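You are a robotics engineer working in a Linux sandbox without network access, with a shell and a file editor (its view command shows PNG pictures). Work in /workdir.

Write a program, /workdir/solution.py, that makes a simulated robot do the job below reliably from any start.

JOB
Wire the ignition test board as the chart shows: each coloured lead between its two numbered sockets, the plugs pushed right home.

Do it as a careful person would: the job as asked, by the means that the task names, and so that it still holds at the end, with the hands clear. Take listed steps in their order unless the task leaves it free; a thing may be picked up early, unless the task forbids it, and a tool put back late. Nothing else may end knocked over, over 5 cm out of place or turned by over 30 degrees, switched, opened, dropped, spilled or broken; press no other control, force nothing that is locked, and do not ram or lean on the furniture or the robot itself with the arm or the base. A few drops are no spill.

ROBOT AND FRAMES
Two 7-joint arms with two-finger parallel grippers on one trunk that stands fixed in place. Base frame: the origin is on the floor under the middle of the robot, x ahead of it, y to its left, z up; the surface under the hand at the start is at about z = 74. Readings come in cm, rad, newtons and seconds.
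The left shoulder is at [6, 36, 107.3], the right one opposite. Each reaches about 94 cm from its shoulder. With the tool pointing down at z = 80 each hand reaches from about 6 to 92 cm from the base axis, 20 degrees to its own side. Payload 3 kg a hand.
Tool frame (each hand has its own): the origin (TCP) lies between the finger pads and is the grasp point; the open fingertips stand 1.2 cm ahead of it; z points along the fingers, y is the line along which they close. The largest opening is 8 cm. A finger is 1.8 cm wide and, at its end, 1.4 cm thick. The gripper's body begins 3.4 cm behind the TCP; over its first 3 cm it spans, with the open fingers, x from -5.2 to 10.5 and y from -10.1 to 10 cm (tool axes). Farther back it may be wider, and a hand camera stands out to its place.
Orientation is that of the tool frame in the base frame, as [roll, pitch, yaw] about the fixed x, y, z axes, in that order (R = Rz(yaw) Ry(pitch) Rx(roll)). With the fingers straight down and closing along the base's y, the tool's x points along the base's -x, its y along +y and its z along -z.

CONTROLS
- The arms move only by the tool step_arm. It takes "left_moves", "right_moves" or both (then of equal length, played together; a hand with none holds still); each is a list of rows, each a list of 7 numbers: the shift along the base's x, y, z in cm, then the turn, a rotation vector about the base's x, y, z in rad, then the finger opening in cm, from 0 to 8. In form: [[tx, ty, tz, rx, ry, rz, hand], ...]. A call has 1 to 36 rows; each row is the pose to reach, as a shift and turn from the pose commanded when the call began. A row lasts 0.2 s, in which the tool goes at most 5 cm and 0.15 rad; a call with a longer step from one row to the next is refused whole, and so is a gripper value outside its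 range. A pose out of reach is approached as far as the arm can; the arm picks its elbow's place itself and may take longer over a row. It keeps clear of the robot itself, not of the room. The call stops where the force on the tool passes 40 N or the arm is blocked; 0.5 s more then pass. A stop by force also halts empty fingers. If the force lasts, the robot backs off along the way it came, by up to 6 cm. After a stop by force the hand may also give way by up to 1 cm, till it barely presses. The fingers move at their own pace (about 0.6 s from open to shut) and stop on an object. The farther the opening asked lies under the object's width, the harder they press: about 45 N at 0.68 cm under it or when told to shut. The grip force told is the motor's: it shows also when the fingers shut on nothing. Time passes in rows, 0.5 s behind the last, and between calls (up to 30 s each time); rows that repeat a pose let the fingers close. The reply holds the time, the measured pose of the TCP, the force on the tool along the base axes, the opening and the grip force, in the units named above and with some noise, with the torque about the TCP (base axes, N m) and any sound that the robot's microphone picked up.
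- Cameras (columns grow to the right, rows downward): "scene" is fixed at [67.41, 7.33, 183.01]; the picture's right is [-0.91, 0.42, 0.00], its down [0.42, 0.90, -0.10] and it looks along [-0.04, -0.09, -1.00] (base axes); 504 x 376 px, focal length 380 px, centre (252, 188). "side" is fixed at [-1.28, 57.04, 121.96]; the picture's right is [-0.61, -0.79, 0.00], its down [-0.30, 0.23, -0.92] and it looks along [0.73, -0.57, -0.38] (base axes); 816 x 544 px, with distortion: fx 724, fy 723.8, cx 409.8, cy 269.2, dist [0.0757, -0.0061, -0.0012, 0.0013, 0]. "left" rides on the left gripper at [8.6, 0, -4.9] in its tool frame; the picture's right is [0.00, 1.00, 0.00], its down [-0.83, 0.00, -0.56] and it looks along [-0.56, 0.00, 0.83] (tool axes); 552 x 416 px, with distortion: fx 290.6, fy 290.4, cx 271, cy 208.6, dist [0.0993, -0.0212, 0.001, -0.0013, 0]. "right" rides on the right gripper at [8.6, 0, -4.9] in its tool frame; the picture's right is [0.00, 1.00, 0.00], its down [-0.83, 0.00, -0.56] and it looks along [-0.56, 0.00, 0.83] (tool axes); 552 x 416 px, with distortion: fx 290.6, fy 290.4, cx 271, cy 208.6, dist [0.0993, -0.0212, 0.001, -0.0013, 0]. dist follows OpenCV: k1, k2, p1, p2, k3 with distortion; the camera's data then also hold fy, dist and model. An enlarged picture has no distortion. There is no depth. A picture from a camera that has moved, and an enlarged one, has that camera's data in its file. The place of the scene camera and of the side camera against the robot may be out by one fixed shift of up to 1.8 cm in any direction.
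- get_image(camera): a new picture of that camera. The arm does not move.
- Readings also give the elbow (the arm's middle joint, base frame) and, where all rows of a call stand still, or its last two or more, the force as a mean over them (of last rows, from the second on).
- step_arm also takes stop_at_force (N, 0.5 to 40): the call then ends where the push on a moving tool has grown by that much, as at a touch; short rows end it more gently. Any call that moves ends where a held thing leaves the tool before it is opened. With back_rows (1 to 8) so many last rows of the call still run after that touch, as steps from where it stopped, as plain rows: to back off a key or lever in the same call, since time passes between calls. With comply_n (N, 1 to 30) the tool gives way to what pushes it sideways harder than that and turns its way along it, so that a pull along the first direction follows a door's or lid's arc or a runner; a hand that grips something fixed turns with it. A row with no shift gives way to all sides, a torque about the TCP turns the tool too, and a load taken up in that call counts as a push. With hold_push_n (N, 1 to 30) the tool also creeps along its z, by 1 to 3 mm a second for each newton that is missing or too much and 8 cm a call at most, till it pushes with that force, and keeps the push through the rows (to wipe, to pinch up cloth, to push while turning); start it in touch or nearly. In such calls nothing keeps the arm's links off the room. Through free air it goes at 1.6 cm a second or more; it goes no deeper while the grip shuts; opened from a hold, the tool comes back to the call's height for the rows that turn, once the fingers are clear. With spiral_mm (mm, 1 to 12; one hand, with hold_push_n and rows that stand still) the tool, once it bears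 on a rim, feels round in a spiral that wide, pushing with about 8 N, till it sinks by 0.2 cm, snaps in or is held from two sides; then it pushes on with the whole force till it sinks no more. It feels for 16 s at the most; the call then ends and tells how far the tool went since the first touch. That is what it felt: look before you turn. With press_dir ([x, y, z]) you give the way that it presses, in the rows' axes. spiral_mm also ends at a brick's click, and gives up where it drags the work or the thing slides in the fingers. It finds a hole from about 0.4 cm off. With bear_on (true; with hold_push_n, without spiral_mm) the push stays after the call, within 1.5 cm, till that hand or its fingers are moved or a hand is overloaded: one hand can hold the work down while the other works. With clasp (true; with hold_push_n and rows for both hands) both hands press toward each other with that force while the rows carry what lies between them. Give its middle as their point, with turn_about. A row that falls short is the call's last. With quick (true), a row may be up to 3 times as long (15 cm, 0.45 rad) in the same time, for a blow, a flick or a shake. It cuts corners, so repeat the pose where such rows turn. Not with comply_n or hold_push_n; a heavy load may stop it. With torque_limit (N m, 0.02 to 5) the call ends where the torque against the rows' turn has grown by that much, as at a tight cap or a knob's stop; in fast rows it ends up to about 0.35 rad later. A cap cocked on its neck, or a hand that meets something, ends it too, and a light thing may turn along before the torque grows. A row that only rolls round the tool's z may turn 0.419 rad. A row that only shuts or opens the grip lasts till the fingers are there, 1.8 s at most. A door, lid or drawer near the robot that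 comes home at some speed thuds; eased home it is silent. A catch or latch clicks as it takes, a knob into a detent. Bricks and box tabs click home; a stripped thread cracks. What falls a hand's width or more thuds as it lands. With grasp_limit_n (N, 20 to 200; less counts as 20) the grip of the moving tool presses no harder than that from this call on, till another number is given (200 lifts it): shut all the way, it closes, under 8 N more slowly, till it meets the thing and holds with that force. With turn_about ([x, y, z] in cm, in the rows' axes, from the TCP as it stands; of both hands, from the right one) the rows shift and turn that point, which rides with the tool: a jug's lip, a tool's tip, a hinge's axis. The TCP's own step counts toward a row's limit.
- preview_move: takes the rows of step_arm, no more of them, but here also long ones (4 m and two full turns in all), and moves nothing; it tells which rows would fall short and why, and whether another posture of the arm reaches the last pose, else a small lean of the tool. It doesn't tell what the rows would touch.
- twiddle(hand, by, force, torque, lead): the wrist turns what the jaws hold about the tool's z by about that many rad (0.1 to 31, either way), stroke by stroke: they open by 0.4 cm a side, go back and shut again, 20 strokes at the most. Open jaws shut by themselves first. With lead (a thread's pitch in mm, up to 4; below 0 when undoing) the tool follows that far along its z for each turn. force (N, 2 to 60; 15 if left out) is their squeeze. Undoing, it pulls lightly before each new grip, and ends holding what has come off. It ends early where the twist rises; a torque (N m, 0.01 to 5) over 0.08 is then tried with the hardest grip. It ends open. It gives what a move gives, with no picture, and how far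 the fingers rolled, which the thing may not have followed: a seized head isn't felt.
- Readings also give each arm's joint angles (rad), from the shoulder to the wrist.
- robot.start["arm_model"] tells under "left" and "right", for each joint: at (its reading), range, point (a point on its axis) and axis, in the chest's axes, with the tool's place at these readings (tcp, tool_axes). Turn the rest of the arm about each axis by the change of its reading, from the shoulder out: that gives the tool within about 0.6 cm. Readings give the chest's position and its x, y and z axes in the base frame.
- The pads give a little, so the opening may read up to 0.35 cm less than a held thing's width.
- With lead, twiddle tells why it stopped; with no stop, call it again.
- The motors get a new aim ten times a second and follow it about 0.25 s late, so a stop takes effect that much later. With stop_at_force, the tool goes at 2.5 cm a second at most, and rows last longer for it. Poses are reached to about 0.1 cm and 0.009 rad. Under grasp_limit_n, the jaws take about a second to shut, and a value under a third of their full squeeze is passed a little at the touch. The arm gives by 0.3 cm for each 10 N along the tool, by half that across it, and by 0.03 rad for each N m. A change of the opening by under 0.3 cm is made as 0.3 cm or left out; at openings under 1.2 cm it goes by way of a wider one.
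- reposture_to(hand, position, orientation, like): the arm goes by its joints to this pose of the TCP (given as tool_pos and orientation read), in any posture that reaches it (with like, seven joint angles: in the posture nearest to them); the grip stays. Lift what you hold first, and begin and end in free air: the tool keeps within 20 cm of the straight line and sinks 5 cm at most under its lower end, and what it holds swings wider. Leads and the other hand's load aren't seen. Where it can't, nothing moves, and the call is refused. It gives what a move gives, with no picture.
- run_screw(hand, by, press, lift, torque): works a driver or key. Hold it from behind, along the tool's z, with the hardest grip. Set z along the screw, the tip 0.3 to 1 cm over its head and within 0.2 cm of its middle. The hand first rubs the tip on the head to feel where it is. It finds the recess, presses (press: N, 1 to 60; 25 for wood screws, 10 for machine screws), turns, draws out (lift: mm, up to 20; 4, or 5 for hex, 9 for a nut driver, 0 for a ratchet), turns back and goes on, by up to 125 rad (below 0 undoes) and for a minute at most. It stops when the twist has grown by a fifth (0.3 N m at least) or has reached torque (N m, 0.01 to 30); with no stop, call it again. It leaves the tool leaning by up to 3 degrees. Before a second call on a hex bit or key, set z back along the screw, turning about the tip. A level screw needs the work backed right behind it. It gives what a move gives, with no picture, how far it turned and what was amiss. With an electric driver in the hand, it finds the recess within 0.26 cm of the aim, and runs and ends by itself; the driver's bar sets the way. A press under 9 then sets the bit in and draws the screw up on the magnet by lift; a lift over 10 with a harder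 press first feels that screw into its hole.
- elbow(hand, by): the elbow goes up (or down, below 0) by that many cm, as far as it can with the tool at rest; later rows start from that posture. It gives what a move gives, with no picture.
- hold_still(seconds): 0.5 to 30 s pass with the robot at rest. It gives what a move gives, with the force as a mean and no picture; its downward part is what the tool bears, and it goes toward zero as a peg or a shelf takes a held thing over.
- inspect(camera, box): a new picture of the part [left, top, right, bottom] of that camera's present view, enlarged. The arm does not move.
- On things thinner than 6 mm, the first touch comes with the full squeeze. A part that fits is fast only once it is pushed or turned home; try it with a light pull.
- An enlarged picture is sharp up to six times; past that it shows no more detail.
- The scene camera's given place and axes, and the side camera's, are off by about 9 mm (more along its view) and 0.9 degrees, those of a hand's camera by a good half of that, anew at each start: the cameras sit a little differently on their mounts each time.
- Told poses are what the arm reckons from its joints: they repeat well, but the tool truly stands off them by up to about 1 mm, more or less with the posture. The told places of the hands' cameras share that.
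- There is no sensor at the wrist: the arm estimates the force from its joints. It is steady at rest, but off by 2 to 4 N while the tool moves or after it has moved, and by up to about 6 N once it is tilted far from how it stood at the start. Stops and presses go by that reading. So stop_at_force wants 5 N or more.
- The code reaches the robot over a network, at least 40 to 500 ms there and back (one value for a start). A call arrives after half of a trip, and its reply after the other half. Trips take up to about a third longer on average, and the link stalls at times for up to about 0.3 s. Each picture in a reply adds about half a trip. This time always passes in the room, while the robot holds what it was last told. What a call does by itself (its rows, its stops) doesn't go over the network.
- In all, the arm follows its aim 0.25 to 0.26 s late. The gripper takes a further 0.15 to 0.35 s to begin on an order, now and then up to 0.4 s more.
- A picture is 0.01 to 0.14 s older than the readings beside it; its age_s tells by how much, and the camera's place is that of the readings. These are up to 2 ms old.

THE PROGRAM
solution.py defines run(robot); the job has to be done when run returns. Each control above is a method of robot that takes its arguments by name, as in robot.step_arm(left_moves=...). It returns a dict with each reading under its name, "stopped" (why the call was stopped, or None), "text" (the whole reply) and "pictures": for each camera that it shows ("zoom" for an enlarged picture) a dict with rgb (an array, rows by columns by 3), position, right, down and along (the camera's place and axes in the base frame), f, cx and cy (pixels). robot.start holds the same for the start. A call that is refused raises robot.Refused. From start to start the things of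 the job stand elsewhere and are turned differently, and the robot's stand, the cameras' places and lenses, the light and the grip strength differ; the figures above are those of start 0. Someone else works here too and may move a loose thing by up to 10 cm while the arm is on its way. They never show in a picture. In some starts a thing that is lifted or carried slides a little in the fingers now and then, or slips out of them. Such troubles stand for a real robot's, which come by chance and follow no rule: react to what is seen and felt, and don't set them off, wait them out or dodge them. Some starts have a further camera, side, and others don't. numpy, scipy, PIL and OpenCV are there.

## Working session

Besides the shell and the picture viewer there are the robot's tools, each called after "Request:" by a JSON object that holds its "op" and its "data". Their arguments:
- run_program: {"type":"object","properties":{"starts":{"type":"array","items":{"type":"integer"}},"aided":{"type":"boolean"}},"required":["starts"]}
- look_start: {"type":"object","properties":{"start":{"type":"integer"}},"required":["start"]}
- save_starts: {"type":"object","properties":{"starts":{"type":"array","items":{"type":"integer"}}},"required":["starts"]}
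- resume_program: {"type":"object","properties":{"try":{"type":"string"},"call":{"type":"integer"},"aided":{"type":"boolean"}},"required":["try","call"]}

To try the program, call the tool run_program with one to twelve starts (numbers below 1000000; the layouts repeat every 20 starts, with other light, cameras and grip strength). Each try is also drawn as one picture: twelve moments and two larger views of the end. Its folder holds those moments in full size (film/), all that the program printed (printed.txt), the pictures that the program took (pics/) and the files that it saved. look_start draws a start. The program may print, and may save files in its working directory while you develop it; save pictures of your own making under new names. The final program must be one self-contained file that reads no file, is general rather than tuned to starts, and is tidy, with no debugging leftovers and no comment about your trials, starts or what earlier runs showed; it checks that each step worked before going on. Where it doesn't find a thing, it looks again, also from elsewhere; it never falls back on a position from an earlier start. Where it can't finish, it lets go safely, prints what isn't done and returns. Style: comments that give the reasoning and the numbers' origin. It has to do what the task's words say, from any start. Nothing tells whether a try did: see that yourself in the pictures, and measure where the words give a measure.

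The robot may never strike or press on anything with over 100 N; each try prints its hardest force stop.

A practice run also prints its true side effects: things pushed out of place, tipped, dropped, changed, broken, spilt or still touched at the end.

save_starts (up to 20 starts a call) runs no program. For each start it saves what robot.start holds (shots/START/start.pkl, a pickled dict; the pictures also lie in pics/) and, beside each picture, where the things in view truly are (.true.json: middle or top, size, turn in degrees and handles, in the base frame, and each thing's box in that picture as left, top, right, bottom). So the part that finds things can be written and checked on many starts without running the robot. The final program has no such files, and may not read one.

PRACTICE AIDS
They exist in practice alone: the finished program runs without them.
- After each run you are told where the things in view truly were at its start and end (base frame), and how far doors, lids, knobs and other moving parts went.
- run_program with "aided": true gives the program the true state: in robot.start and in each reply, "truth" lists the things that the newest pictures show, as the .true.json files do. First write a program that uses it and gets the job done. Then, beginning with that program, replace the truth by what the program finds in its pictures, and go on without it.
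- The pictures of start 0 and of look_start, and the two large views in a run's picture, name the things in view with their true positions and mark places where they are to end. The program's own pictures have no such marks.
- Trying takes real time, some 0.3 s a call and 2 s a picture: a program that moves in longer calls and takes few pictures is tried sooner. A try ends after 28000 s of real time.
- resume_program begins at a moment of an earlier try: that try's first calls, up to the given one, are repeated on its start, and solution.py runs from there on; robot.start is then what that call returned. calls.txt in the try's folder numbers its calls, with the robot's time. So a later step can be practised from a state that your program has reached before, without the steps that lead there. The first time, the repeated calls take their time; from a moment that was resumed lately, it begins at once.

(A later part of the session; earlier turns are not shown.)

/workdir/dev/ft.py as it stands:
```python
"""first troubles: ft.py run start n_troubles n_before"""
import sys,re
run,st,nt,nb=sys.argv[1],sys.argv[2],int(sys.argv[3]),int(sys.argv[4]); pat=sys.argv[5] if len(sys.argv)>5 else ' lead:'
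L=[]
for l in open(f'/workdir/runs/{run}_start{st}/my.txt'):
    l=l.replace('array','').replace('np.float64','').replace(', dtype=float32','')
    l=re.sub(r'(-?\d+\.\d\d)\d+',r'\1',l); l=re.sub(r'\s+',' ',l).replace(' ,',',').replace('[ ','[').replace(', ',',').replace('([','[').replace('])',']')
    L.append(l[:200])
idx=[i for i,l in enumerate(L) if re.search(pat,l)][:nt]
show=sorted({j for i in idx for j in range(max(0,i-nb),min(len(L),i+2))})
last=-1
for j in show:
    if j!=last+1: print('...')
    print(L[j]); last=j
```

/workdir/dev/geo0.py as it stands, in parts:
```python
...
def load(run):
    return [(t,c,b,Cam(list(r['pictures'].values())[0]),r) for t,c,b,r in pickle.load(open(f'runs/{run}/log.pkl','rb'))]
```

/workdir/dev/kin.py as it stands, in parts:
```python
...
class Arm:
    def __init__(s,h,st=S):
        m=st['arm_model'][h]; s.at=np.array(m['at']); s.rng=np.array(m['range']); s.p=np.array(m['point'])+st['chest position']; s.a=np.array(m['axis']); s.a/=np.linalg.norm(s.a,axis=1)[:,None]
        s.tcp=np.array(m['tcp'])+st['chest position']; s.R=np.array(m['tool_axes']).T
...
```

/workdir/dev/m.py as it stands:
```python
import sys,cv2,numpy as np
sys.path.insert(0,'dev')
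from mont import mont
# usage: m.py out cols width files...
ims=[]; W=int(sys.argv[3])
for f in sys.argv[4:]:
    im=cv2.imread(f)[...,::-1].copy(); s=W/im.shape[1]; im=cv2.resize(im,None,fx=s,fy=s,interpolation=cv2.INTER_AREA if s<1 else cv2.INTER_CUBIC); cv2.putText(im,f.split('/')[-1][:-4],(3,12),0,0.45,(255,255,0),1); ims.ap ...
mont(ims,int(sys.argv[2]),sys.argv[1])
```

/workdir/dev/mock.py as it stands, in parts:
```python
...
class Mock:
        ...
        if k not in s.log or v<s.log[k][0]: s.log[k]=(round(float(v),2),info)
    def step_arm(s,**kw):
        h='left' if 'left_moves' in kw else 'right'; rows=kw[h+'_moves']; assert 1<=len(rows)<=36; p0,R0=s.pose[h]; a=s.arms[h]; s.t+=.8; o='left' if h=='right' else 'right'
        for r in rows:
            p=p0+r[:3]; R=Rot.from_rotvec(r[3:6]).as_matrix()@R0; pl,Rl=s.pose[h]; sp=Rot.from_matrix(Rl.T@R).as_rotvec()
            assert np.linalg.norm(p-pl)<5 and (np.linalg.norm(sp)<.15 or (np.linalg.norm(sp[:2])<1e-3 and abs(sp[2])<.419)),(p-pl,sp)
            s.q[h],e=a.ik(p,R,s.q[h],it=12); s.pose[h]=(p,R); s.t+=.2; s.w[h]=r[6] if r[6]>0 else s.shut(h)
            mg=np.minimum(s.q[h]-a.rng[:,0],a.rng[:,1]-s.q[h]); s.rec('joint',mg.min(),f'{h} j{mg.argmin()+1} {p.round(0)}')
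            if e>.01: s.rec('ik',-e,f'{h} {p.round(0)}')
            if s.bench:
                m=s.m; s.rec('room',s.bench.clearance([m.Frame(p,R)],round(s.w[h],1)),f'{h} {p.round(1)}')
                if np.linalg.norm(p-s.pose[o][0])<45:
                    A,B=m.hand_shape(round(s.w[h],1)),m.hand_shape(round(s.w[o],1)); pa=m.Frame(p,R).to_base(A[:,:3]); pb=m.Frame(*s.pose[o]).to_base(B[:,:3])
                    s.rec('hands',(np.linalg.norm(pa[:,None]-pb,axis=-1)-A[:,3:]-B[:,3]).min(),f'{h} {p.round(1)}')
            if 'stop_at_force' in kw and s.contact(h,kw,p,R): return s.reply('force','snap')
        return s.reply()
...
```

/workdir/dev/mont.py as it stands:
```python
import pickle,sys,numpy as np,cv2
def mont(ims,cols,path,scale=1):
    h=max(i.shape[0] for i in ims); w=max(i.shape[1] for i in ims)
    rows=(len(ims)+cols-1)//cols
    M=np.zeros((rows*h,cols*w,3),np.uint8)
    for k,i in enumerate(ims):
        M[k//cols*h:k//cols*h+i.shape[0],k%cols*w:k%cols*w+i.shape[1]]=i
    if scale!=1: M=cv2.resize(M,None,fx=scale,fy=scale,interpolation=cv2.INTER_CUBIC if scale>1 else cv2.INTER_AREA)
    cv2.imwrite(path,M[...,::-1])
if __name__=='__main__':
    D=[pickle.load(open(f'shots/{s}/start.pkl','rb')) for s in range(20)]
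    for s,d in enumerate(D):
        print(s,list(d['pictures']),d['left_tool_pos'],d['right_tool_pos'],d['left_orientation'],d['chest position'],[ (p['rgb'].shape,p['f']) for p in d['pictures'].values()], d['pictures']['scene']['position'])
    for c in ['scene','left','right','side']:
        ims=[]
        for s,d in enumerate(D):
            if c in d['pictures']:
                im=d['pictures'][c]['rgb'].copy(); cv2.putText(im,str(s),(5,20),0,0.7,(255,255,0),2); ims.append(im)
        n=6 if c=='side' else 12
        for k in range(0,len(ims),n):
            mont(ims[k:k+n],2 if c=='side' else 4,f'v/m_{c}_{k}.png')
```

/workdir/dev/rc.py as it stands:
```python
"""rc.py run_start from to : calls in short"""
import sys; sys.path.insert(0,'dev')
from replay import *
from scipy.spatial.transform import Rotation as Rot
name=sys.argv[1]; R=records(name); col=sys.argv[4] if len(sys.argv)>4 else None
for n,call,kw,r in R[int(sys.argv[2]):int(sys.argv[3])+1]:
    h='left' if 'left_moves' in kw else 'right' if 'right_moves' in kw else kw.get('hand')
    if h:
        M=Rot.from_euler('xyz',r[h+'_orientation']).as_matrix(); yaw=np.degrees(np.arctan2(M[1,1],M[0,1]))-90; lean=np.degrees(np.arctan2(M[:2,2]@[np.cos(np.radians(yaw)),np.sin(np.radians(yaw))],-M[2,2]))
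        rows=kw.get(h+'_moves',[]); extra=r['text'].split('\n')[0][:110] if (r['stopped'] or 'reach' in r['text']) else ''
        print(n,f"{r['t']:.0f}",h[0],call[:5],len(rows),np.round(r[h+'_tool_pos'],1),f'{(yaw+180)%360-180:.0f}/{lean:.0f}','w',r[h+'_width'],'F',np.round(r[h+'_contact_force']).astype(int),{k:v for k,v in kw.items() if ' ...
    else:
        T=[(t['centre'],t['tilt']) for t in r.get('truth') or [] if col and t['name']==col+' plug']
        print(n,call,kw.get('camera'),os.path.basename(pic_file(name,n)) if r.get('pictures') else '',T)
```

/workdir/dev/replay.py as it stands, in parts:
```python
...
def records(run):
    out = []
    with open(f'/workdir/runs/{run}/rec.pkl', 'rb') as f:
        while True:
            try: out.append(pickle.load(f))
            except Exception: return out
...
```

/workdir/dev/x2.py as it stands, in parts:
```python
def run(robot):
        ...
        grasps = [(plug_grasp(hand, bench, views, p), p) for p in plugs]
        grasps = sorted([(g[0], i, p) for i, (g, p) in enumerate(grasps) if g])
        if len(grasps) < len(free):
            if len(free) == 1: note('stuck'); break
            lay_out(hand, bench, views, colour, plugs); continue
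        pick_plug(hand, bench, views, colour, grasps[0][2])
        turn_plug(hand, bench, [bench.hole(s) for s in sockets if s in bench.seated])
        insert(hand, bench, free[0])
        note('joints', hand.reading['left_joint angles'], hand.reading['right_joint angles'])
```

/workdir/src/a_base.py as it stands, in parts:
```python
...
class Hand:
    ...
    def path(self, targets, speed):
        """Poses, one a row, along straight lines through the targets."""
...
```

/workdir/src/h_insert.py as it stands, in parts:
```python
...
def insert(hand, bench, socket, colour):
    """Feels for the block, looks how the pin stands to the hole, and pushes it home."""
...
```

```bash
cd /workdir; python3 dev/rc.py 013_start13 796 806 yellow; python3 dev/rc.py 013_start7 1360 1368 white; python3 dev/rc.py 013_start12 784 792 yellow; python3 dev/rc.py 013_start11 319 336 yellow
```

```text
796 1555 r step_ 3 [ 48.1 -31.5  91.9] 90/-28 w 8.01 F [-1 -2  0]  
797 get_image right 860_right.png [([44.3, -19.6, 79.2], 1), ([41.9, -16.5, 76.5], 90)]
798 1560 r step_ 15 [ 36.1 -13.5  85.1] 10/16 w 3.59 F [0 1 2]  
799 1561 r step_ 1 [ 36.2 -13.5  82.6] 10/16 w 2.21 F [0 0 6]  
800 1563 r step_ 6 [ 36.2 -13.5  82.1] 10/16 w 2.21 F [ 0  1 10] {'stop_at_force': 14} t: 1562.7
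801 1564 r step_ 2 [ 36.2 -13.6  81.9] 10/16 w 0.55 F [0 2 5]  
802 1566 r step_ 4 [ 35.8 -13.6  91.6] 10/15 w 0.16 F [  3  -1 -24]  
803 1567 r step_ 15 [ 37.  -16.7  91.6] 14/13 w 0.03 F [ -8   1 -25]  t: 1566.6
804 1570 r step_ 13 [ 43.1 -38.5  93.5] 90/-27 w 8.01 F [ 0 -1  0]  
805 get_image right 868_right.png [([47.7, -27.6, 80.1], 4), ([47.7, -23.4, 77.7], 68)]
806 1571 r step_ 3 [ 48.1 -31.4  92. ] 90/-28 w 8.01 F [-2 -2  0]  
1360 2711 l step_ 4 [38.8 25.2 95.1] -90/-28 w 8.01 F [ 1 -1  1]  
1361 get_image left 1436_left.png [([32.0, 19.7, 79.2], 1), ([39.9, 14.5, 79.2], 1)]
1362 2718 l step_ 24 [32.  19.8 85. ] 50/12 w 3.56 F [ 0 -2 -1]  
1363 2719 l step_ 1 [32.  19.7 82.7] 50/12 w 2.18 F [ 1 -2  1]  
1364 2720 l step_ 6 [32.  19.8 82.6] 50/12 w 2.18 F [ 1 -2  0] {'stop_at_force': 14} t: 2720.0
1365 2721 l step_ 2 [32.  19.7 82.7] 50/12 w 0.26 F [ 2 -3  4]  
1366 2724 l step_ 4 [31.8 19.5 90.7] 49/11 w 0.2 F [  0   2 -20]  t: 2724.0
1367 2727 l step_ 20 [36.2 30.9 92.9] -8/4 w 0.0 F [ 3 -2 -2]  t: 2726.9
1368 2730 l step_ 13 [38.8 37.3 92.3] -90/-28 w 8.01 F [ 1 -2  0]  
784 1526 r step_ 4 [ 39.2 -29.8  95. ] 90/-28 w 7.96 F [ 3 -1 -2]  
785 get_image right 846_right.png [([40.3, -23.0, 79.2], 1), ([36.8, -16.8, 77.5], 48)]
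786 1532 r step_ 21 [ 32.2 -16.6  84.9] -40/12 w 3.6 F [ 0  0 -1]  
787 1534 r step_ 1 [ 32.2 -16.7  82.5] -40/12 w 2.2 F [ 0  2 -3]  
788 1535 r step_ 6 [ 32.2 -16.7  82.5] -40/12 w 2.2 F [ 0  2 -3] {'stop_at_force': 14} t: 1534.7
789 1536 r step_ 2 [ 32.2 -16.7  82.5] -40/12 w 0.32 F [ 0  2 -3]  
790 1537 r step_ 4 [ 32.2 -16.6  82.7] -40/12 w 0.24 F [ 1 -1  0]  t: 1537.0
791 1539 r step_ 8 [ 36.8 -16.9  90.9] -40/11 w 0.24 F [ 48   3 -23]  t: 1538.9
792 1544 r step_ 19 [ 39.2 -41.7  93. ] 90/-28 w 7.96 F [ 1  4 -1]  
319 639 r step_ 2 [ 48.6 -44.7  75.4] -91/-0 w 1.08 F [ 0 -1  0]  
320 641 r step_ 6 [ 47.8 -44.6  85.3] -91/0 w 1.11 F [0 0 0]  
321 646 r step_ 22 [ 46.  -32.   95.8] 75/0 w 1.06 F [ 2 -1  1]  
322 648 r step_ 3 [ 45.7 -30.9  96.8] 90/0 w 1.06 F [ 0 -1 -1]  
323 652 l step_ 14 [ 45.7 -25.   96. ] 152/-90 w 3.63 F [ 0  0 -1]  
324 inspect left 372_zoom.png [([45.2, -16.5, 79.2], 1), ([45.7, -31.0, 95.8], 114)]
325 654 l step_ 4 [ 45.7 -27.9  96.1] 152/-90 w 3.63 F [ 0  2 -2]  
326 655 l step_ 2 [ 45.8 -28.   96.4] 180/180 w 0.39 F [0 3 4]  
327 658 r step_ 2 [ 45.7 -30.9  96.5] 90/-0 w 2.97 F [ 0  0 -1]  t: 657.7
328 662 r step_ 16 [ 45.7 -34.4 101. ] -77/-44 w 4.97 F [0 1 0]  
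329 663 r step_ 3 [ 45.8 -34.5 101. ] -90/-45 w 4.97 F [0 0 1]  
330 666 r step_ 6 [ 45.7 -31.4  96.1] -90/-78 w 4.97 F [0 2 1]  
331 667 r step_ 2 [ 45.7 -31.3  96.1] -90/-78 w 0.0 F [1 2 0]  
332 669 l step_ 2 [ 45.7 -27.9  96.1] 160/-90 w 3.6 F [ 2  0 -2]  
333 673 l step_ 15 [ 46.   30.4 104. ] 160/-90 w 3.6 F [1 2 0]  
334 675 r step_ 2 [ 45.7 -31.4  96.1] -90/-78 w 1.5 F [1 4 0]  
335 677 r step_ 25 [ 45.1 -32.6  95.2] -41/-64 w 7.95 F [-1  1  1]  t: 677.2
336 679 r step_ 19 [ 43.8 -33.   94.9] -40/-64 w 7.95 F [0 1 1]  t: 679.0
```

```bash
cd /workdir; cat > dev/dist.py <<'E'
import sys,re; sys.path.insert(0,'dev')
from replay import *
for d in sorted(glob.glob(f'runs/{sys.argv[1]}_start*'),key=lambda s:int(s.split('start')[1])):
    name=d[5:]; R=records(name); last={}; ev=[]
    for n,call,kw,r in R:
        T=r.get('truth') if r.get('pictures') else None
        if not T: continue
        for col in ('red','blue','white','yellow','green'):
            P=np.array([t['centre'] for t in T if t['name']==col+' plug'])
            if len(P)<2: continue
            if col in last:
                D=P-last[col][0]
                if (P[:,2]<75).all() and (last[col][0][:,2]<75).all() and np.linalg.norm(D,axis=1).min()>1.5 and n-last[col][1]<8: ev.append(f'{col}@{last[col][1]}-{n} {D[:,:2].round(1).tolist()}')
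            last[col]=(P,n)
    slips=[n for n,c,kw,r in R if r.get('stopped') and 'left the tool' in r['stopped']]
    print(name[9:],ev[:4],'left tool',slips)
E
python3 dev/dist.py 013; python3 dev/ft.py 013 13 2 5 'missed the yellow'
```

```text
0 [] left tool []
1 [] left tool []
3 [] left tool []
4 [] left tool []
5 [] left tool []
6 [] left tool []
7 [] left tool [1028]
9 [] left tool []
11 [] left tool [327, 574, 1496, 1509]
12 [] left tool []
13 [] left tool [930]
15 [] left tool []
...
[478 921s] plugs yellow [([41.06,-47.1,255.75,4.5,0. ],[0.95,0.99])] [0.97,0.97,0.67,0.46,0.45,0.51,0.45,0.44] [[44.3,-19.6,79.2],0),[41.2,-47.2,74.6],90)] 
[478 921s] grasps [((-0.88),0)] 0 
[478 921s] landing 8.78 0.05 1.78 
[481 931s] close [41.07 -47.11 256.12 5.5 0.01] [0.96 0.98 0.99] [41.07 -47.11 74.75 ] [[44.3,-19.6,79.2],0),[41.2,-47.2,74.6],90)] 
[485 936s] picked 0.08 0.0 [41.21 -47.03 76.39] [0.1 1.3 3.9] 
yellow lead: the fingers missed the yellow plug 
[485 936s] TROUBLE [41.21 -47.03 76.39] 0.0 
[492 949s] plugs yellow [([41.36,-47.01,255.75,-22.5,0.03],[0.96,0.98])] [0.97,0.97,0.97,0.46,0.49,0.53,0.48,0.46] [[44.3,-19.6,79.2],0),[41.4,-47.3,74.6],90)] 
[492 949s] grasps [((-0.88),0)] 1 
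[492 949s] landing 8.78 0.05 1.78 
[495 958s] close [41.26 -47.19 252.75 0.5 0.01] [0.95 0.97 0.99] [41.26 -47.19 74.63] [[44.3,-19.6,79.2],0),[41.4,-47.3,74.6],90)] 
[499 963s] picked 0.09 0.0 [41.28 -47.07 76.65] [-0.9 0.5 0.6] 
yellow lead: the fingers missed the yellow plug 
[499 963s] TROUBLE [41.28 -47.07 76.65] 0.0 
```

```bash
cd /workdir; grep -h "\] cord " runs/013_start*/my.txt | sed 's/np.float64//g' | python3 -c "
import sys,re
from collections import Counter
C={}
for l in sys.stdin:
    v=[float(x) for x in re.findall(r'-?\d+\.?\d*(?:e-?\d+)?',l.split('cord')[1])]
    C.setdefault(round(v[4]),[]).append(v[5])
for k,w in C.items(): print(k,sorted(w))
"; for s in 0 1 3 4 5 6 7 9 11 12 13 15; do echo -n "$s: "; grep -E "\] (plugs (white|black)|cord|picked)" runs/013_start$s/my.txt | awk '{if($3=="plugs")c=$4; else if(!d[c]){printf "%s:%s ",c,$3; if($3=="picked")d[c]=1}}'; echo; done 2>/dev/null | cut -c1-200
```

```text
0 [0.0, 0.0, 0.0, 0.0, 0.11, 0.15, 0.16, 0.16, 0.16, 0.16, 0.16, 0.17, 0.18, 0.18, 0.2, 0.2, 0.2, 0.2, 0.21, 0.22, 0.22, 0.22, 0.22, 0.22, 0.22, 0.23, 0.23, 0.23, 0.23, 0.23, 0.23, 0.23, 0.23, 0.23, 0.24, 0.25, 0.25, 0.25, 0.26, 0.27, 0.28, 0.32, 0.32, 0.33, 0.35, 0.35, 0.35, 0.44, 0.46, 0.48, 0.49, 1.04, 1.08, 1.08, 1.08, 1.16]
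20 [0.0, 0.0, 0.03, 0.09, 0.13, 0.18]
0: black:picked white:cord white:picked 
1: black:picked white:cord white:picked 
3: black:picked white:picked 
4: black:picked white:picked 
5: black:picked white:picked 
6: black:picked white:cord white:picked 
7: black:picked white:cord white:picked 
9: black:picked white:picked 
11: black:picked white:cord white:picked 
12: black:cord black:picked white:cord white:picked 
13: black:picked white:cord white:cord white:picked 
15: black:picked white:cord white:cord white:picked 
```

```bash
cd /workdir; python3 - <<'E'
import sys,re; sys.path.insert(0,'dev')
from replay import *
R=records('013_start13')
for n in range(479,486):
    _,c,kw,r=R[n]
    if 'right_joint angles' in r and c=='step_arm': print(n,r['right_tool_pos'],r['right_joint angles'],r['right_elbow'],r['stopped'],[l for l in r['text'].split('\n') if ':' not in l[:25] or 'reach' in l][:2])
print([ (j['range']) for j in R[0][3]['arm_model']['right']['joints']] if 'joints' in R[0][3]['arm_model']['right'] else R[0][3]['arm_model']['right'])
from collections import Counter
C=Counter()
for d in sorted(glob.glob('runs/013_start*')):
    for n,c,kw,r in records(d[5:]):
        if c=='step_arm':
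            for l in r['text'].split('\n'):
                if not re.match(r'(t|left_\S+|right_\S+|chest \S+|left_joint angles|right_joint angles):',l): C[re.sub(r'-?\d+\.?\d*','#',l)[:170]]+=1
for k,v in C.most_common(25): print(v,k)
E
cat dev/kin.py
```

```text
479 [42.42, -44.12, 91.49] [2.155, 0.29, -2.34, 2.747, 0.438, 0.698, 0.649] [9.0, -29.79, 139.21] None ["right joints allow a turn about the tool's z of: [1.92, -4.363]"]
480 [41.14, -46.91, 78.81] [2.082, -0.283, -2.56, 2.744, -0.764, 0.227, 2.073] [17.51, -47.27, 135.68] None ["right joints allow a turn about the tool's z of: [0.175, -6.109]"]
482 [41.01, -46.97, 78.82] [2.075, -0.283, -2.562, 2.749, -0.77, 0.213, 2.063] [17.41, -47.4, 135.71] None ["right joints allow a turn about the tool's z of: [0.175, -6.109]"]
483 [41.2, -46.96, 76.93] [2.358, -0.323, -2.831, 2.726, -0.756, 0.147, 2.072] [20.19, -46.6, 134.79] None ["right joints allow a turn about the tool's z of: [0.0, -6.109]"]
484 [41.2, -47.08, 76.26] [2.365, -0.349, -2.848, 2.712, -0.768, 0.141, 2.077] [20.67, -47.11, 134.29] None ['right hand out of reach, approached as far as the arm can: row 3 (row 3: joint 3, 7 at its end (1 is at the shoulder); short by 0.6 cm and 0.0 rad)', "right joints allow a turn about the tool's z of: [0.0, -6.109]"]
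485 [41.21, -47.03, 76.39] [2.361, -0.346, -2.843, 2.714, -0.764, 0.143, 2.075] [20.62, -47.0, 134.4] None ["right joints allow a turn about the tool's z of: [0.0, -6.109]"]
{'at': [0.08203, -0.07889, 0.03334, 2.10871, 0.00314, 1.1116, 0.11397], 'range': [[-2.86234, 2.86234], [-1.72788, 1.72788], [-2.86234, 2.86234], [0.10472, 3.03687], [-2.86234, 2.86234], [-0.57596, 3.12414], [-3.64774, 2.07694]], 'point': [[6.0, -36.0, 0.0], [6.0, -36.0, 0.0], [3.52, -36.2, 31.5], [11.69, -35.26, 32.15], [49.52, -30.9, 22.53], [49.52, -30.9, 22.53], [58.26, -29.9, 11.83]], 'axis': [[0.0, 0.0, 1.0], [-0.082, 0.9966, 0.0], [-0.0785, -0.0065, 0.9969], [-0.115, 0.9934, -0.0026], [0.8906, 0.1019, -0.4431], [-0.1136, 0.9935, 0.0002], [0.0001, 0.0002, -1.0]], 'slides': [False, False, False, False, False, False, False], 'tcp': [58.26, -29.9, 1.83], 'tool_axes': [[-1.0, 0.0, -0.0001], [0.0, 1.0, 0.0002], [0.0001, 0.0002, -1.0]]}
8180 right joints allow a turn about the tool's z of: [#, #]
5651 left joints allow a turn about the tool's z of: [#, #]
5357 stops so far: #, the hardest at # N
2456 left_mean force: [#, #, #]
2456 right_mean force: [#, #, #]
1846 stops so far: #
964 hardest press of base, trunk or arm so far: # N
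555 stopped in row # (right hand): the force on the tool changed by as much as was asked; the commanded pose now lies on the row's line, as far along as the tool got
398 stopped in row # (left hand): the force on the tool changed by as much as was asked; the commanded pose now lies on the row's line, as far along as the tool got
274 heard: snap
161 heard: pop
40 left hand out of reach, approached as far as the arm can: row # (row #: joint # at its end (# is at the shoulder); short by # cm and # rad)
34 stopped in row # (right hand): the force on the tool passed its limit at # N (the readings are from after the stop); the commanded pose is now the measured one
17 heard: thud
14 the left forearm leant on something, up to # N
11 right hand out of reach, approached as far as the arm can: row # (row #: joint #, # at its end (# is at the shoulder); short by # cm and # rad)
7 stopped in row # (left hand): the force on the tool passed its limit at # N (the readings are from after the stop); the commanded pose is now the measured one
6 stopped in row # (left hand): the arm was blocked; the commanded pose is now the measured one
5 stopped in row # (left hand): the arm was blocked (forearm on something outside); the commanded pose is now the measured one
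4 stopped in row # (right hand): the held thing left the tool; the commanded pose is now the measured one
2 stopped in row # (left hand): the held thing left the tool; the commanded pose is now the measured one
2 the right forearm leant on something, up to # N
2 stopped in row # (right hand): the arm was blocked; the commanded pose is now the measured one
2 right hand out of reach, approached as far as the arm can: row # (row #: joint # at its end (# is at the shoulder); short by # cm and # rad)
2 heard: pop, thud
import numpy as np,pickle
from scipy.spatial.transform import Rotation as Rot
S=pickle.load(open('/workdir/shots/0/start.pkl','rb'))
class Arm:
    def __init__(s,h,st=S):
        m=st['arm_model'][h]; s.at=np.array(m['at']); s.rng=np.array(m['range']); s.p=np.array(m['point'])+st['chest position']; s.a=np.array(m['axis']); s.a/=np.linalg.norm(s.a,axis=1)[:,None]
        s.tcp=np.array(m['tcp'])+st['chest position']; s.R=np.array(m['tool_axes']).T
    def fk(s,q):
        R=np.eye(3); t=np.zeros(3); P=[];A=[]
        for i in range(7):
            p=R@s.p[i]+t; a=R@s.a[i]; P.append(p); A.append(a)
            r=Rot.from_rotvec(a*(q[i]-s.at[i])).as_matrix(); R=r@R; t=r@(t-p)+p
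        return R@s.tcp+t,R@s.R,np.array(P),np.array(A)
    def ik(s,p,R,q,like=None,it=100):
        q=np.array(q,float)
        for k in range(it):
            t,r,P,A=s.fk(q); e=np.r_[(p-t)/30,Rot.from_matrix(R@r.T).as_rotvec()]
            J=np.r_[np.cross(A,t-P).T/30,A.T]; Ji=J.T@np.linalg.inv(J@J.T+1e-4*np.eye(6)); dq=Ji@e
            if like is not None: dq+=(np.eye(7)-Ji@J)@(like-q)*.3
            dq*=min(1,.3/np.abs(dq).max()); q=np.clip(q+dq,s.rng[:,0],s.rng[:,1])
            if np.abs(dq).max()<1e-4: break
        return q,np.linalg.norm(e)
```

```bash
cd /workdir; python3 - <<'E'
import sys,re; sys.path.insert(0,'dev')
from replay import *
for d in sorted(glob.glob('runs/013_start*'),key=lambda s:int(s.split('start')[1])):
    R=records(d[5:]); o=pickle.load(open(d+'/cal.pkl','rb'))[0]; ev=[]; pops=[]; th=[]; k=0
    for n,c,kw,r in R:
        t=r.get('text','')
        if 'leant' in t or 'forearm' in t:
            h='left' if 'left forearm' in t or '(left hand)' in t else 'right'; k+=1
            if k<3: ev.append(f"{n} {h} {np.round(r[h+'_tool_pos'])} elbow {np.round(r[h+'_elbow'])} {re.findall(r'up to (.*? N)',t)} {c}")
        if 'pop' in t: pops.append((n,kw.get('stop_at_force',0)))
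        if 'thud' in t: th.append(n)
    from collections import Counter
    print(d[14:],o[:2].round(),k,ev,'pops',dict(Counter(p[1] for p in pops)),[p[0] for p in pops if p[1]==0][:6],'thuds',th[:6])
E
```

```text
0 [55. -5.] 0 [] pops {0: 10} [78, 145, 481, 565, 625, 717] thuds [79, 146]
1 [32. -4.] 0 [] pops {0: 19} [421, 570, 597, 624, 653, 682] thuds []
3 [ 36. -12.] 0 [] pops {0: 26} [400, 495, 549, 602, 627, 689] thuds []
4 [52. -9.] 0 [] pops {0: 6} [91, 305, 414, 440, 465, 492] thuds [617, 619, 1898, 1957]
5 [42.  8.] 0 [] pops {0: 1} [299] thuds []
6 [43.  2.] 0 [] pops {0: 9} [520, 547, 637, 802, 882, 966] thuds []
7 [32.  5.] 14 ["281 left [60. 52. 77.] elbow [ 32.  34. 128.] ['14 N'] step_arm", "282 left [43. 52. 92.] elbow [  6.  37. 140.] ['5 N'] step_arm"] pops {0: 15} [92, 131, 171, 472, 578, 654] thuds [1367]
9 [46. -4.] 0 [] pops {0: 14} [87, 735, 737, 783, 1127, 1151] thuds [450, 624, 785]
11 [37. -3.] 2 ["335 right [ 45. -33.  95.] elbow [ 24. -37. 135.] ['12 N'] step_arm", "336 right [ 44. -33.  95.] elbow [ 23. -37. 135.] ['21 N'] step_arm"] pops {0: 24} [421, 585, 664, 740, 742, 840] thuds [327]
12 [ 32. -10.] 0 [] pops {0: 7} [264, 355, 443, 566, 736, 791] thuds [490, 802, 1125, 1737, 2033, 2093]
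13 [36. -7.] 0 [] pops {0: 5} [338, 511, 564, 776, 802] thuds [565, 930]
15 [ 36. -15.] 0 [] pops {0: 27} [183, 320, 405, 621, 700, 723] thuds [183]
```

```bash
cd /workdir; python3 - <<'E'
import sys,re; sys.path.insert(0,'dev')
from replay import *
for d in sorted(glob.glob('runs/013_start*'),key=lambda s:int(s.split('start')[1])):
    R=records(d[5:]); L=open(d+'/my.txt').read().split('\n'); unp=[int(l[1:].split()[0]) for l in L if '] unplug' in l]; push=[int(l[1:].split()[0]) for l in L if '] push True' in l]
    out=[]
    for n,c,kw,r in R:
        if 'pop' in r.get('text','') and not any(0<n-u<3 for u in unp):
            p=max([x for x in push if x<n],default=0)
            k=next((x for x in R[n:] if x[3].get('pictures')),None)
            odd=[(t['name'][0],t['centre'][2],t['tilt']) for t in k[3]['truth'] if t['name'].endswith('plug') and 79.25<t['centre'][2]<80.5] if k else None
            out.append((n,n-p,odd))
    print(d[14:],out[:7])
E
python3 dev/rc.py 013_start5 295 301 yellow;  python3 dev/rc.py 013_start7 279 283 white
```

```text
0 [(78, 2, []), (145, 2, []), (719, 40, [('b', 80.1, 0), ('w', 79.3, 0)]), (782, 31, [('w', 79.3, 2)]), (829, 4, [('w', 79.3, 2)])]
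1 [(796, 67, [('b', 80.1, 0), ('g', 79.3, 3)]), (1094, 56, [('r', 79.8, 142), ('b', 79.4, 1)])]
3 []
4 []
5 []
6 []
7 [(899, 2, []), (1278, 70, []), (1396, 45, [])]
9 [(737, 464, [('r', 80.1, 0)]), (783, 2, [])]
11 [(742, 67, [('b', 80.1, 4)]), (1087, 96, [('r', 80.1, 0)])]
12 [(566, 2, []), (1125, 377, [('g', 79.3, 1)])]
13 [(564, 2, [])]
15 [(183, 2, []), (1532, 17, [('r', 80.1, 0)])]
295 579 r step_ 17 [49.6 -5.4 85. ] -10/12 w 3.64 F [2 1 0]  
296 581 r step_ 1 [49.6 -5.3 82.6] -10/12 w 2.24 F [3 1 1]  
297 582 r step_ 6 [49.6 -5.2 80.1] -10/12 w 2.24 F [2 1 2] {'stop_at_force': 14} 
298 584 r step_ 2 [49.6 -5.3 80.1] -10/12 w 1.1 F [2 0 2]  
299 586 r step_ 5 [49.6 -5.4 82.1] -10/12 w 1.1 F [ 1 -1  2]  
300 587 r step_ 4 [49.6 -5.2 92. ] -10/12 w 1.1 F [ 3 -1  2]  
301 592 r step_ 23 [ 42.2 -28.9 117.1] -60/0 w 1.1 F [0 1 1]  
279 552 l step_ 24 [59.8 52.  79.1] 10/20 w 2.99 F [-1 -2 -1]  
280 553 l step_ 1 [59.8 51.9 77.3] 10/20 w 2.99 F [ 1 -1 -1]  
281 554 l step_ 4 [59.7 51.9 76.5] 10/20 w 2.99 F [ 0 -3  0] {'stop_at_force': 14} t: 554.1
282 557 l step_ 12 [42.7 51.9 92.4] 10/20 w 2.99 F [ 0 -1 -1]  
283 561 l step_ 16 [38.8 37.3 93.1] -90/-28 w 7.96 F [ 1 -2  1]  
```

```bash
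cd /workdir; ls runs/013_start7/film runs/013_start7/pics | head -30; python3 - <<'E'
import sys,re; sys.path.insert(0,'dev')
from replay import *
R=records('013_start7')
for n,c,kw,r in R:
    t=r.get('text','')
    if 'leant' in t: print(n,np.round(r['left_tool_pos']),np.round(r['left_elbow']),np.round(r['left_joint angles'],1),re.findall(r'up to (.*? N)',t))
E
python3 dev/m.py v/a.png 3 520 runs/013_start7/pics/000_scene.png runs/013_start7/pics/000_side.png runs/013_start7/pics/000_left.png 2>&1 | tail -1
```

```text
runs/013_start7/film:
00_0s.png
01_80s.png
02_162s.png
03_260s.png
04_508s.png
05_785s.png
06_1074s.png
07_1464s.png
08_2002s.png
09_2339s.png
10_2734s.png
11_3098s.png

runs/013_start7/pics:
000_left.json
000_left.png
000_right.json
000_right.png
000_scene.json
000_scene.png
000_side.json
000_side.png
005_left.json
005_left.png
007_left.json
007_left.png
010_left.json
010_left.png
012_left.json
281 [60. 52. 77.] [ 32.  34. 128.] [ 0.2  0.7 -0.3  2.1  1.5  0.1 -1.3] ['14 N']
282 [43. 52. 92.] [  6.  37. 140.] [-0.3 -0.2 -0.1  2.9  0.3  0.1 -0.5] ['5 N']
289 [59. 52. 77.] [ 31.  33. 128.] [ 0.3  0.7 -0.4  2.2  1.6  0.2 -1.4] ['33 N']
297 [58. 52. 76.] [ 31.  32. 128.] [ 0.3  0.7 -0.4  2.2  1.6  0.2 -1.4] ['33 N']
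305 [58. 52. 76.] [ 31.  31. 127.] [ 0.3  0.7 -0.5  2.2  1.6  0.2 -1.4] ['26 N']
313 [60. 52. 77.] [ 32.  32. 127.] [ 0.3  0.7 -0.4  2.2  1.5  0.2 -1.3] ['19 N']
321 [59. 52. 76.] [ 32.  33. 127.] [ 0.2  0.7 -0.4  2.1  1.6  0.1 -1.3] ['11 N']
331 [60. 52. 77.] [ 32.  32. 127.] [ 0.3  0.7 -0.5  2.2  1.5  0.2 -1.3] ['20 N']
332 [43. 52. 93.] [  6.  37. 140.] [-0.2 -0.3 -0.2  2.9  0.3  0.1 -0.5] ['4 N']
339 [59. 52. 77.] [ 31.  32. 128.] [ 0.3  0.7 -0.4  2.2  1.6  0.2 -1.4] ['40 N']
347 [59. 52. 77.] [ 31.  33. 128.] [ 0.3  0.6 -0.4  2.2  1.6  0.2 -1.4] ['43 N']
355 [60. 52. 76.] [ 32.  34. 127.] [ 0.2  0.7 -0.3  2.1  1.5  0.2 -1.4] ['14 N']
356 [43. 52. 92.] [  6.  37. 140.] [-0.2 -0.2 -0.1  2.9  0.3  0.1 -0.5] ['12 N']
906 [58. 52. 76.] [ 31.  36. 128.] [ 0.1  0.6 -0.2  2.2  1.5  0.1 -1.4] ['26 N']
```

View /workdir/runs/013_start7/film.png

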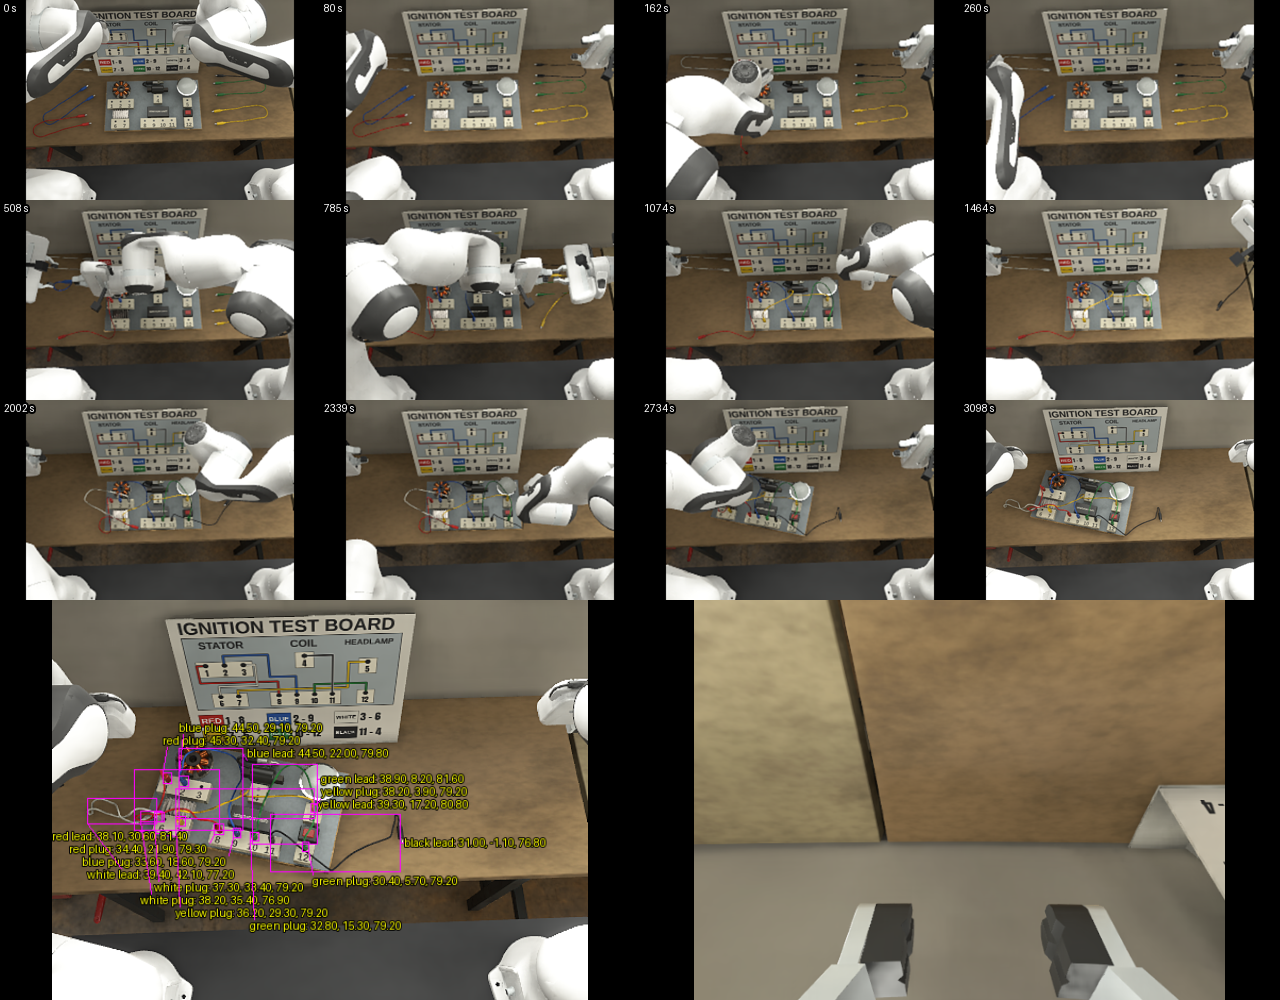

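```bash
cd /workdir; cat > dev/wind.py <<'E'
import sys,re; sys.path.insert(0,'dev')
from replay import *
from collections import Counter
C=Counter(); ex={}
for d in sorted(glob.glob(f'runs/{sys.argv[1]}_start*'),key=lambda s:int(s.split('start')[1])):
    R=records(d[5:]); last={}; k=0; mx=0
    for n,c,kw,r in R[:700]:
        if 'left_joint angles' not in r: continue
        for h in ('left','right'):
            q=np.array(r[h+'_joint angles']); p=np.round(r[h+'_tool_pos'])
            if h in last and abs(q[2])>1.5 and abs(last[h][0][2])<=1.5:
                k+=1
                if k<4: print(d[14:],n,h,c,last[h][1],'->',p,last[h][0].round(1),'->',q.round(1))
            last[h]=(q,p)
E
python3 dev/wind.py 013; grep -h "\] elbow" runs/013_start*/my.txt | wc -l
```

```text
0 27 left step_arm [ 42.  40. 102.] -> [ 59.  -5. 100.] [-0.4 -0.5  0.3  2.7  0.2  0.9 -0.3] -> [-1.4 -0.6  2.   2.1 -0.2  0.2  1. ]
1 27 left step_arm [ 42.  40. 102.] -> [ 35.  -4. 100.] [-0.4 -0.5  0.3  2.7  0.2  0.9 -0.3] -> [-0.3 -0.9  1.5  2.6  0.5  0.4  0.8]
1 157 left step_arm [34. 36. 75.] -> [39. 36. 85.] [ 0.2  0.3  0.1  2.8  1.5 -0.   0.6] -> [ 1.9  0.7 -1.6  2.8  1.2  0.8  1. ]
1 182 left step_arm [32. -4. 80.] -> [32. -4. 96.] [ 2.4  1.1 -1.2  2.4  1.3  0.8  0.6] -> [ 2.6  1.  -1.7  2.4  1.   1.1  0.7]
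3 27 left step_arm [ 42.  40. 102.] -> [ 39. -12. 100.] [-0.3 -0.5  0.1  2.7  0.1  0.9 -0.2] -> [-0.7 -0.7  1.7  2.3  0.1  0.4  1.1]
3 222 left step_arm [40. 29. 91.] -> [32. 30. 79.] [ 0.5 -0.3 -0.4  2.9 -0.1  0.6  1.5] -> [-1.2 -0.6  1.9  2.9  1.5  0.5  0.7]
3 374 right step_arm [ 43. -32.  95.] -> [ 32. -30.  79.] [ 0.1 -0.2  0.2  2.7 -0.6  0.9 -0.9] -> [-1.9 -0.1  2.4  3.   1.   0.1 -3.6]
4 27 left step_arm [ 42.  40. 102.] -> [ 55.  -9. 100.] [-0.4 -0.5  0.3  2.7  0.2  0.9 -0.3] -> [-1.2 -0.7  2.   2.1  0.1  0.3  0.9]
5 255 left step_arm [ 42.  40. 102.] -> [ 46.  42. 104.] [ 0.8 -0.8 -0.9  2.7 -0.7  1.1  0.4] -> [ 1.1 -1.5 -1.6  2.4  0.1  1.2 -0.1]
6 27 left step_arm [ 42.  40. 102.] -> [ 46.   2. 100.] [-0.5 -0.6  0.4  2.7  0.2  1.  -0.3] -> [-0.6 -0.7  1.5  2.6  0.4  0.2  0.6]
6 269 left step_arm [ 42.  40. 102.] -> [ 46.  36. 104.] [ 0.2 -0.5 -0.3  2.7 -0.2  1.   0.1] -> [ 1.3 -0.4 -1.8  2.4  0.9  1.6 -0.9]
6 569 right step_arm [42. -5. 96.] -> [ 50. -30.  93.] [ 1.9 -0.3 -1.2  2.6 -1.   0.5  1.4] -> [ 1.9 -0.7 -1.5  2.4 -1.1  1.4 -0.5]
7 47 left step_arm [44. 30. 92.] -> [32. 32. 79.] [-0.2 -0.2  0.6  2.7 -0.5  0.8 -0.9] -> [-1.9 -0.2  2.4  3.   1.3  0.1 -2.2]
7 69 left step_arm [41. 33. 96.] -> [41. 21. 82.] [-0.6  0.   0.1  2.6  1.1  1.6  0.4] -> [-1.5 -0.2  2.1  2.8  0.   0.1  1.3]
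7 89 left step_arm [40. 21. 85.] -> [40. 21. 83.] [-0.9 -0.2  1.5  2.9  0.   0.2  1.2] -> [-1.4 -0.2  2.   2.9  0.   0.1  1.2]
9 27 left step_arm [ 42.  40. 102.] -> [ 49.  -3. 100.] [-0.4 -0.5  0.3  2.7  0.2  1.  -0.3] -> [-0.9 -0.7  1.7  2.4  0.3  0.2  0.8]
9 278 left step_arm [ 42.  40. 102.] -> [ 46.  30. 104.] [ 0.3 -0.6 -0.4  2.7 -0.3  1.   0.1] -> [ 1.3 -0.7 -1.6  2.5  0.8  1.2 -0.7]
9 353 right step_arm [ 55. -31.  97.] -> [ 53. -38.  81.] [-1.3 -0.1  1.4  2.4  0.2  0.8 -1.6] -> [-2.2 -0.5  2.3  2.4  0.8  0.5 -1.4]
11 27 left step_arm [ 42.  40. 102.] -> [ 40.  -3. 100.] [-0.4 -0.5  0.3  2.7  0.2  0.9 -0.2] -> [-0.5 -0.8  1.5  2.6  0.4  0.3  0.8]
11 271 left step_arm [ 42.  40. 102.] -> [ 46.  31. 104.] [ 0.6 -0.7 -0.7  2.7 -0.5  1.   0.3] -> [ 1.2 -1.3 -1.6  2.6  0.3  1.  -0.3]
11 297 left step_arm [ 46. -28.  96.] -> [ 46.  30. 104.] [ 1.5  0.8 -0.7  1.9  2.6  1.3 -0.8] -> [ 1.4 -0.3 -1.8  2.5  1.1  1.6 -0.9]
12 27 left step_arm [ 42.  40. 102.] -> [ 35. -10. 100.] [-0.4 -0.5  0.3  2.7  0.2  0.9 -0.3] -> [-0.5 -0.9  1.6  2.4  0.5  0.5  0.9]
12 318 left step_arm [44. 15. 92.] -> [37. 22. 79.] [ 1.4  0.1 -0.7  2.4 -0.4  1.  -0.7] -> [ 2.5 -0.3 -2.3  2.8 -1.1  0.3 -1.7]
12 374 left step_arm [44. 15. 92.] -> [40. 27. 79.] [ 1.1  0.1 -0.4  2.4 -0.4  1.  -0.7] -> [ 2.5 -0.3 -2.4  2.8 -0.9  0.2 -2.6]
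13 27 left step_arm [ 42.  40. 102.] -> [ 39.  -6. 100.] [-0.4 -0.5  0.3  2.7  0.2  0.9 -0.2] -> [-0.5 -0.8  1.6  2.5  0.4  0.3  0.9]
13 229 left step_arm [43. 26. 93.] -> [48. 19. 92.] [-0.7 -0.3  1.2  2.6 -0.2  0.8 -1. ] -> [-1.3 -0.3  1.9  2.4 -0.1  0.9 -1. ]
13 334 left step_arm [48. 18. 92.] -> [36.  8. 85.] [-0.1  0.1  0.6  2.3 -0.6  1.  -0.6] -> [-1.  -0.2  1.9  2.7  0.   0.3  1.4]
15 27 left step_arm [ 42.  40. 102.] -> [ 39. -15. 100.] [-0.2 -0.5  0.1  2.7  0.1  0.9 -0.2] -> [-0.7 -0.7  1.8  2.2 -0.   0.4  1.2]
15 422 left step_arm [ 42.  40. 102.] -> [ 46.  19. 104.] [ 0.8 -0.8 -0.8  2.7 -0.6  1.1  0.4] -> [ 1.4 -1.5 -1.6  2.7  0.1  0.6 -0.1]
15 522 right step_arm [ 45. -43.  96.] -> [ 36. -27.  82.] [-0.3  0.2 -0.3  2.3  1.   1.8  0.4] -> [-1.4 -0.1  1.9  3.   0.5 -0.1  0.4]
310
```

```bash
cd /workdir; cat > dev/dist.py <<'E'
import sys,re; sys.path.insert(0,'dev')
from replay import *
for d in sorted(glob.glob(f'runs/{sys.argv[1]}_start*'),key=lambda s:int(s.split('start')[1])):
    name=d[5:]
    if not os.path.exists(d+'/rec.pkl'): continue
    R=records(name); last={}; ev=[]; gone=set()
    for n,call,kw,r in R:
        T=r.get('truth') if r.get('pictures') else None
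        if not T: continue
        for col in ('red','blue','white','yellow','green','black'):
            if col in gone: continue
            P=np.array([t['centre'] for t in T if t['name']==col+' plug']+[t['centre'] for t in T if t['name']==col+' lead'])
            if len(P)!=(3 if col!='black' else 1): continue
            if (P[:,2]>75.2).any(): gone.add(col); continue
            if col in last:
                D=P-last[col][0]
                if np.linalg.norm(D,axis=1).min()>1.5: ev.append(f'{col}@{last[col][1]}-{n} {D[:,:2].round().astype(int).tolist()}'); gone.add(col)
            last[col]=(P,n)
    print(name,ev[:4])
E
python3 dev/dist.py 013;python3 dev/dist.py 011
```

```text
013_start0 ['white@184-194 [[-17, -3], [-17, -5], [-15, -4]]', 'black@424-434 [[-21, 0]]']
013_start1 ['white@187-197 [[-18, -3], [-16, -4], [-16, -4]]']
013_start3 []
013_start4 ['green@614-625 [[2, -10], [-6, -2], [15, 7]]']
013_start5 ['black@426-436 [[-17, 2]]']
013_start6 ['white@185-195 [[-16, -2], [-13, -2], [-14, -2]]']
013_start7 ['white@913-923 [[-21, -2], [-20, -5], [-20, -4]]']
013_start9 ['yellow@284-302 [[9, -8], [-9, -28], [-5, -4]]', 'green@465-485 [[-22, -15], [-11, -5], [-12, -6]]', 'black@604-623 [[2, 0]]']
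013_start11 ['blue@48-58 [[4, -6], [2, -1], [-6, -9]]', 'white@189-199 [[-18, -1], [-15, -3], [-16, -2]]', 'black@312-338 [[-2, 1]]']
013_start12 ['red@60-70 [[7, -7], [9, -4], [6, -6]]', 'white@213-223 [[-17, -2], [-14, -3], [-13, -2]]']
013_start13 ['white@185-195 [[-19, -1], [-21, 0], [-20, 0]]', 'black@647-657 [[-17, 2]]']
013_start15 ['white@201-211 [[-21, 0], [-18, -3], [-19, -2]]', 'black@568-578 [[-20, 0]]']
011_start1 []
011_start3 []
011_start25 []
011_start27 []
011_start42 []
011_start48 []
011_start66 []
011_start74 []
011_start80 ['white@37-47 [[-9, 0], [-21, -7], [-15, -3]]']
011_start97 []
011_start104 ['black@41-51 [[-16, 2]]']
011_start110 ['yellow@36-46 [[5, 4], [7, 7], [4, 5]]']
```

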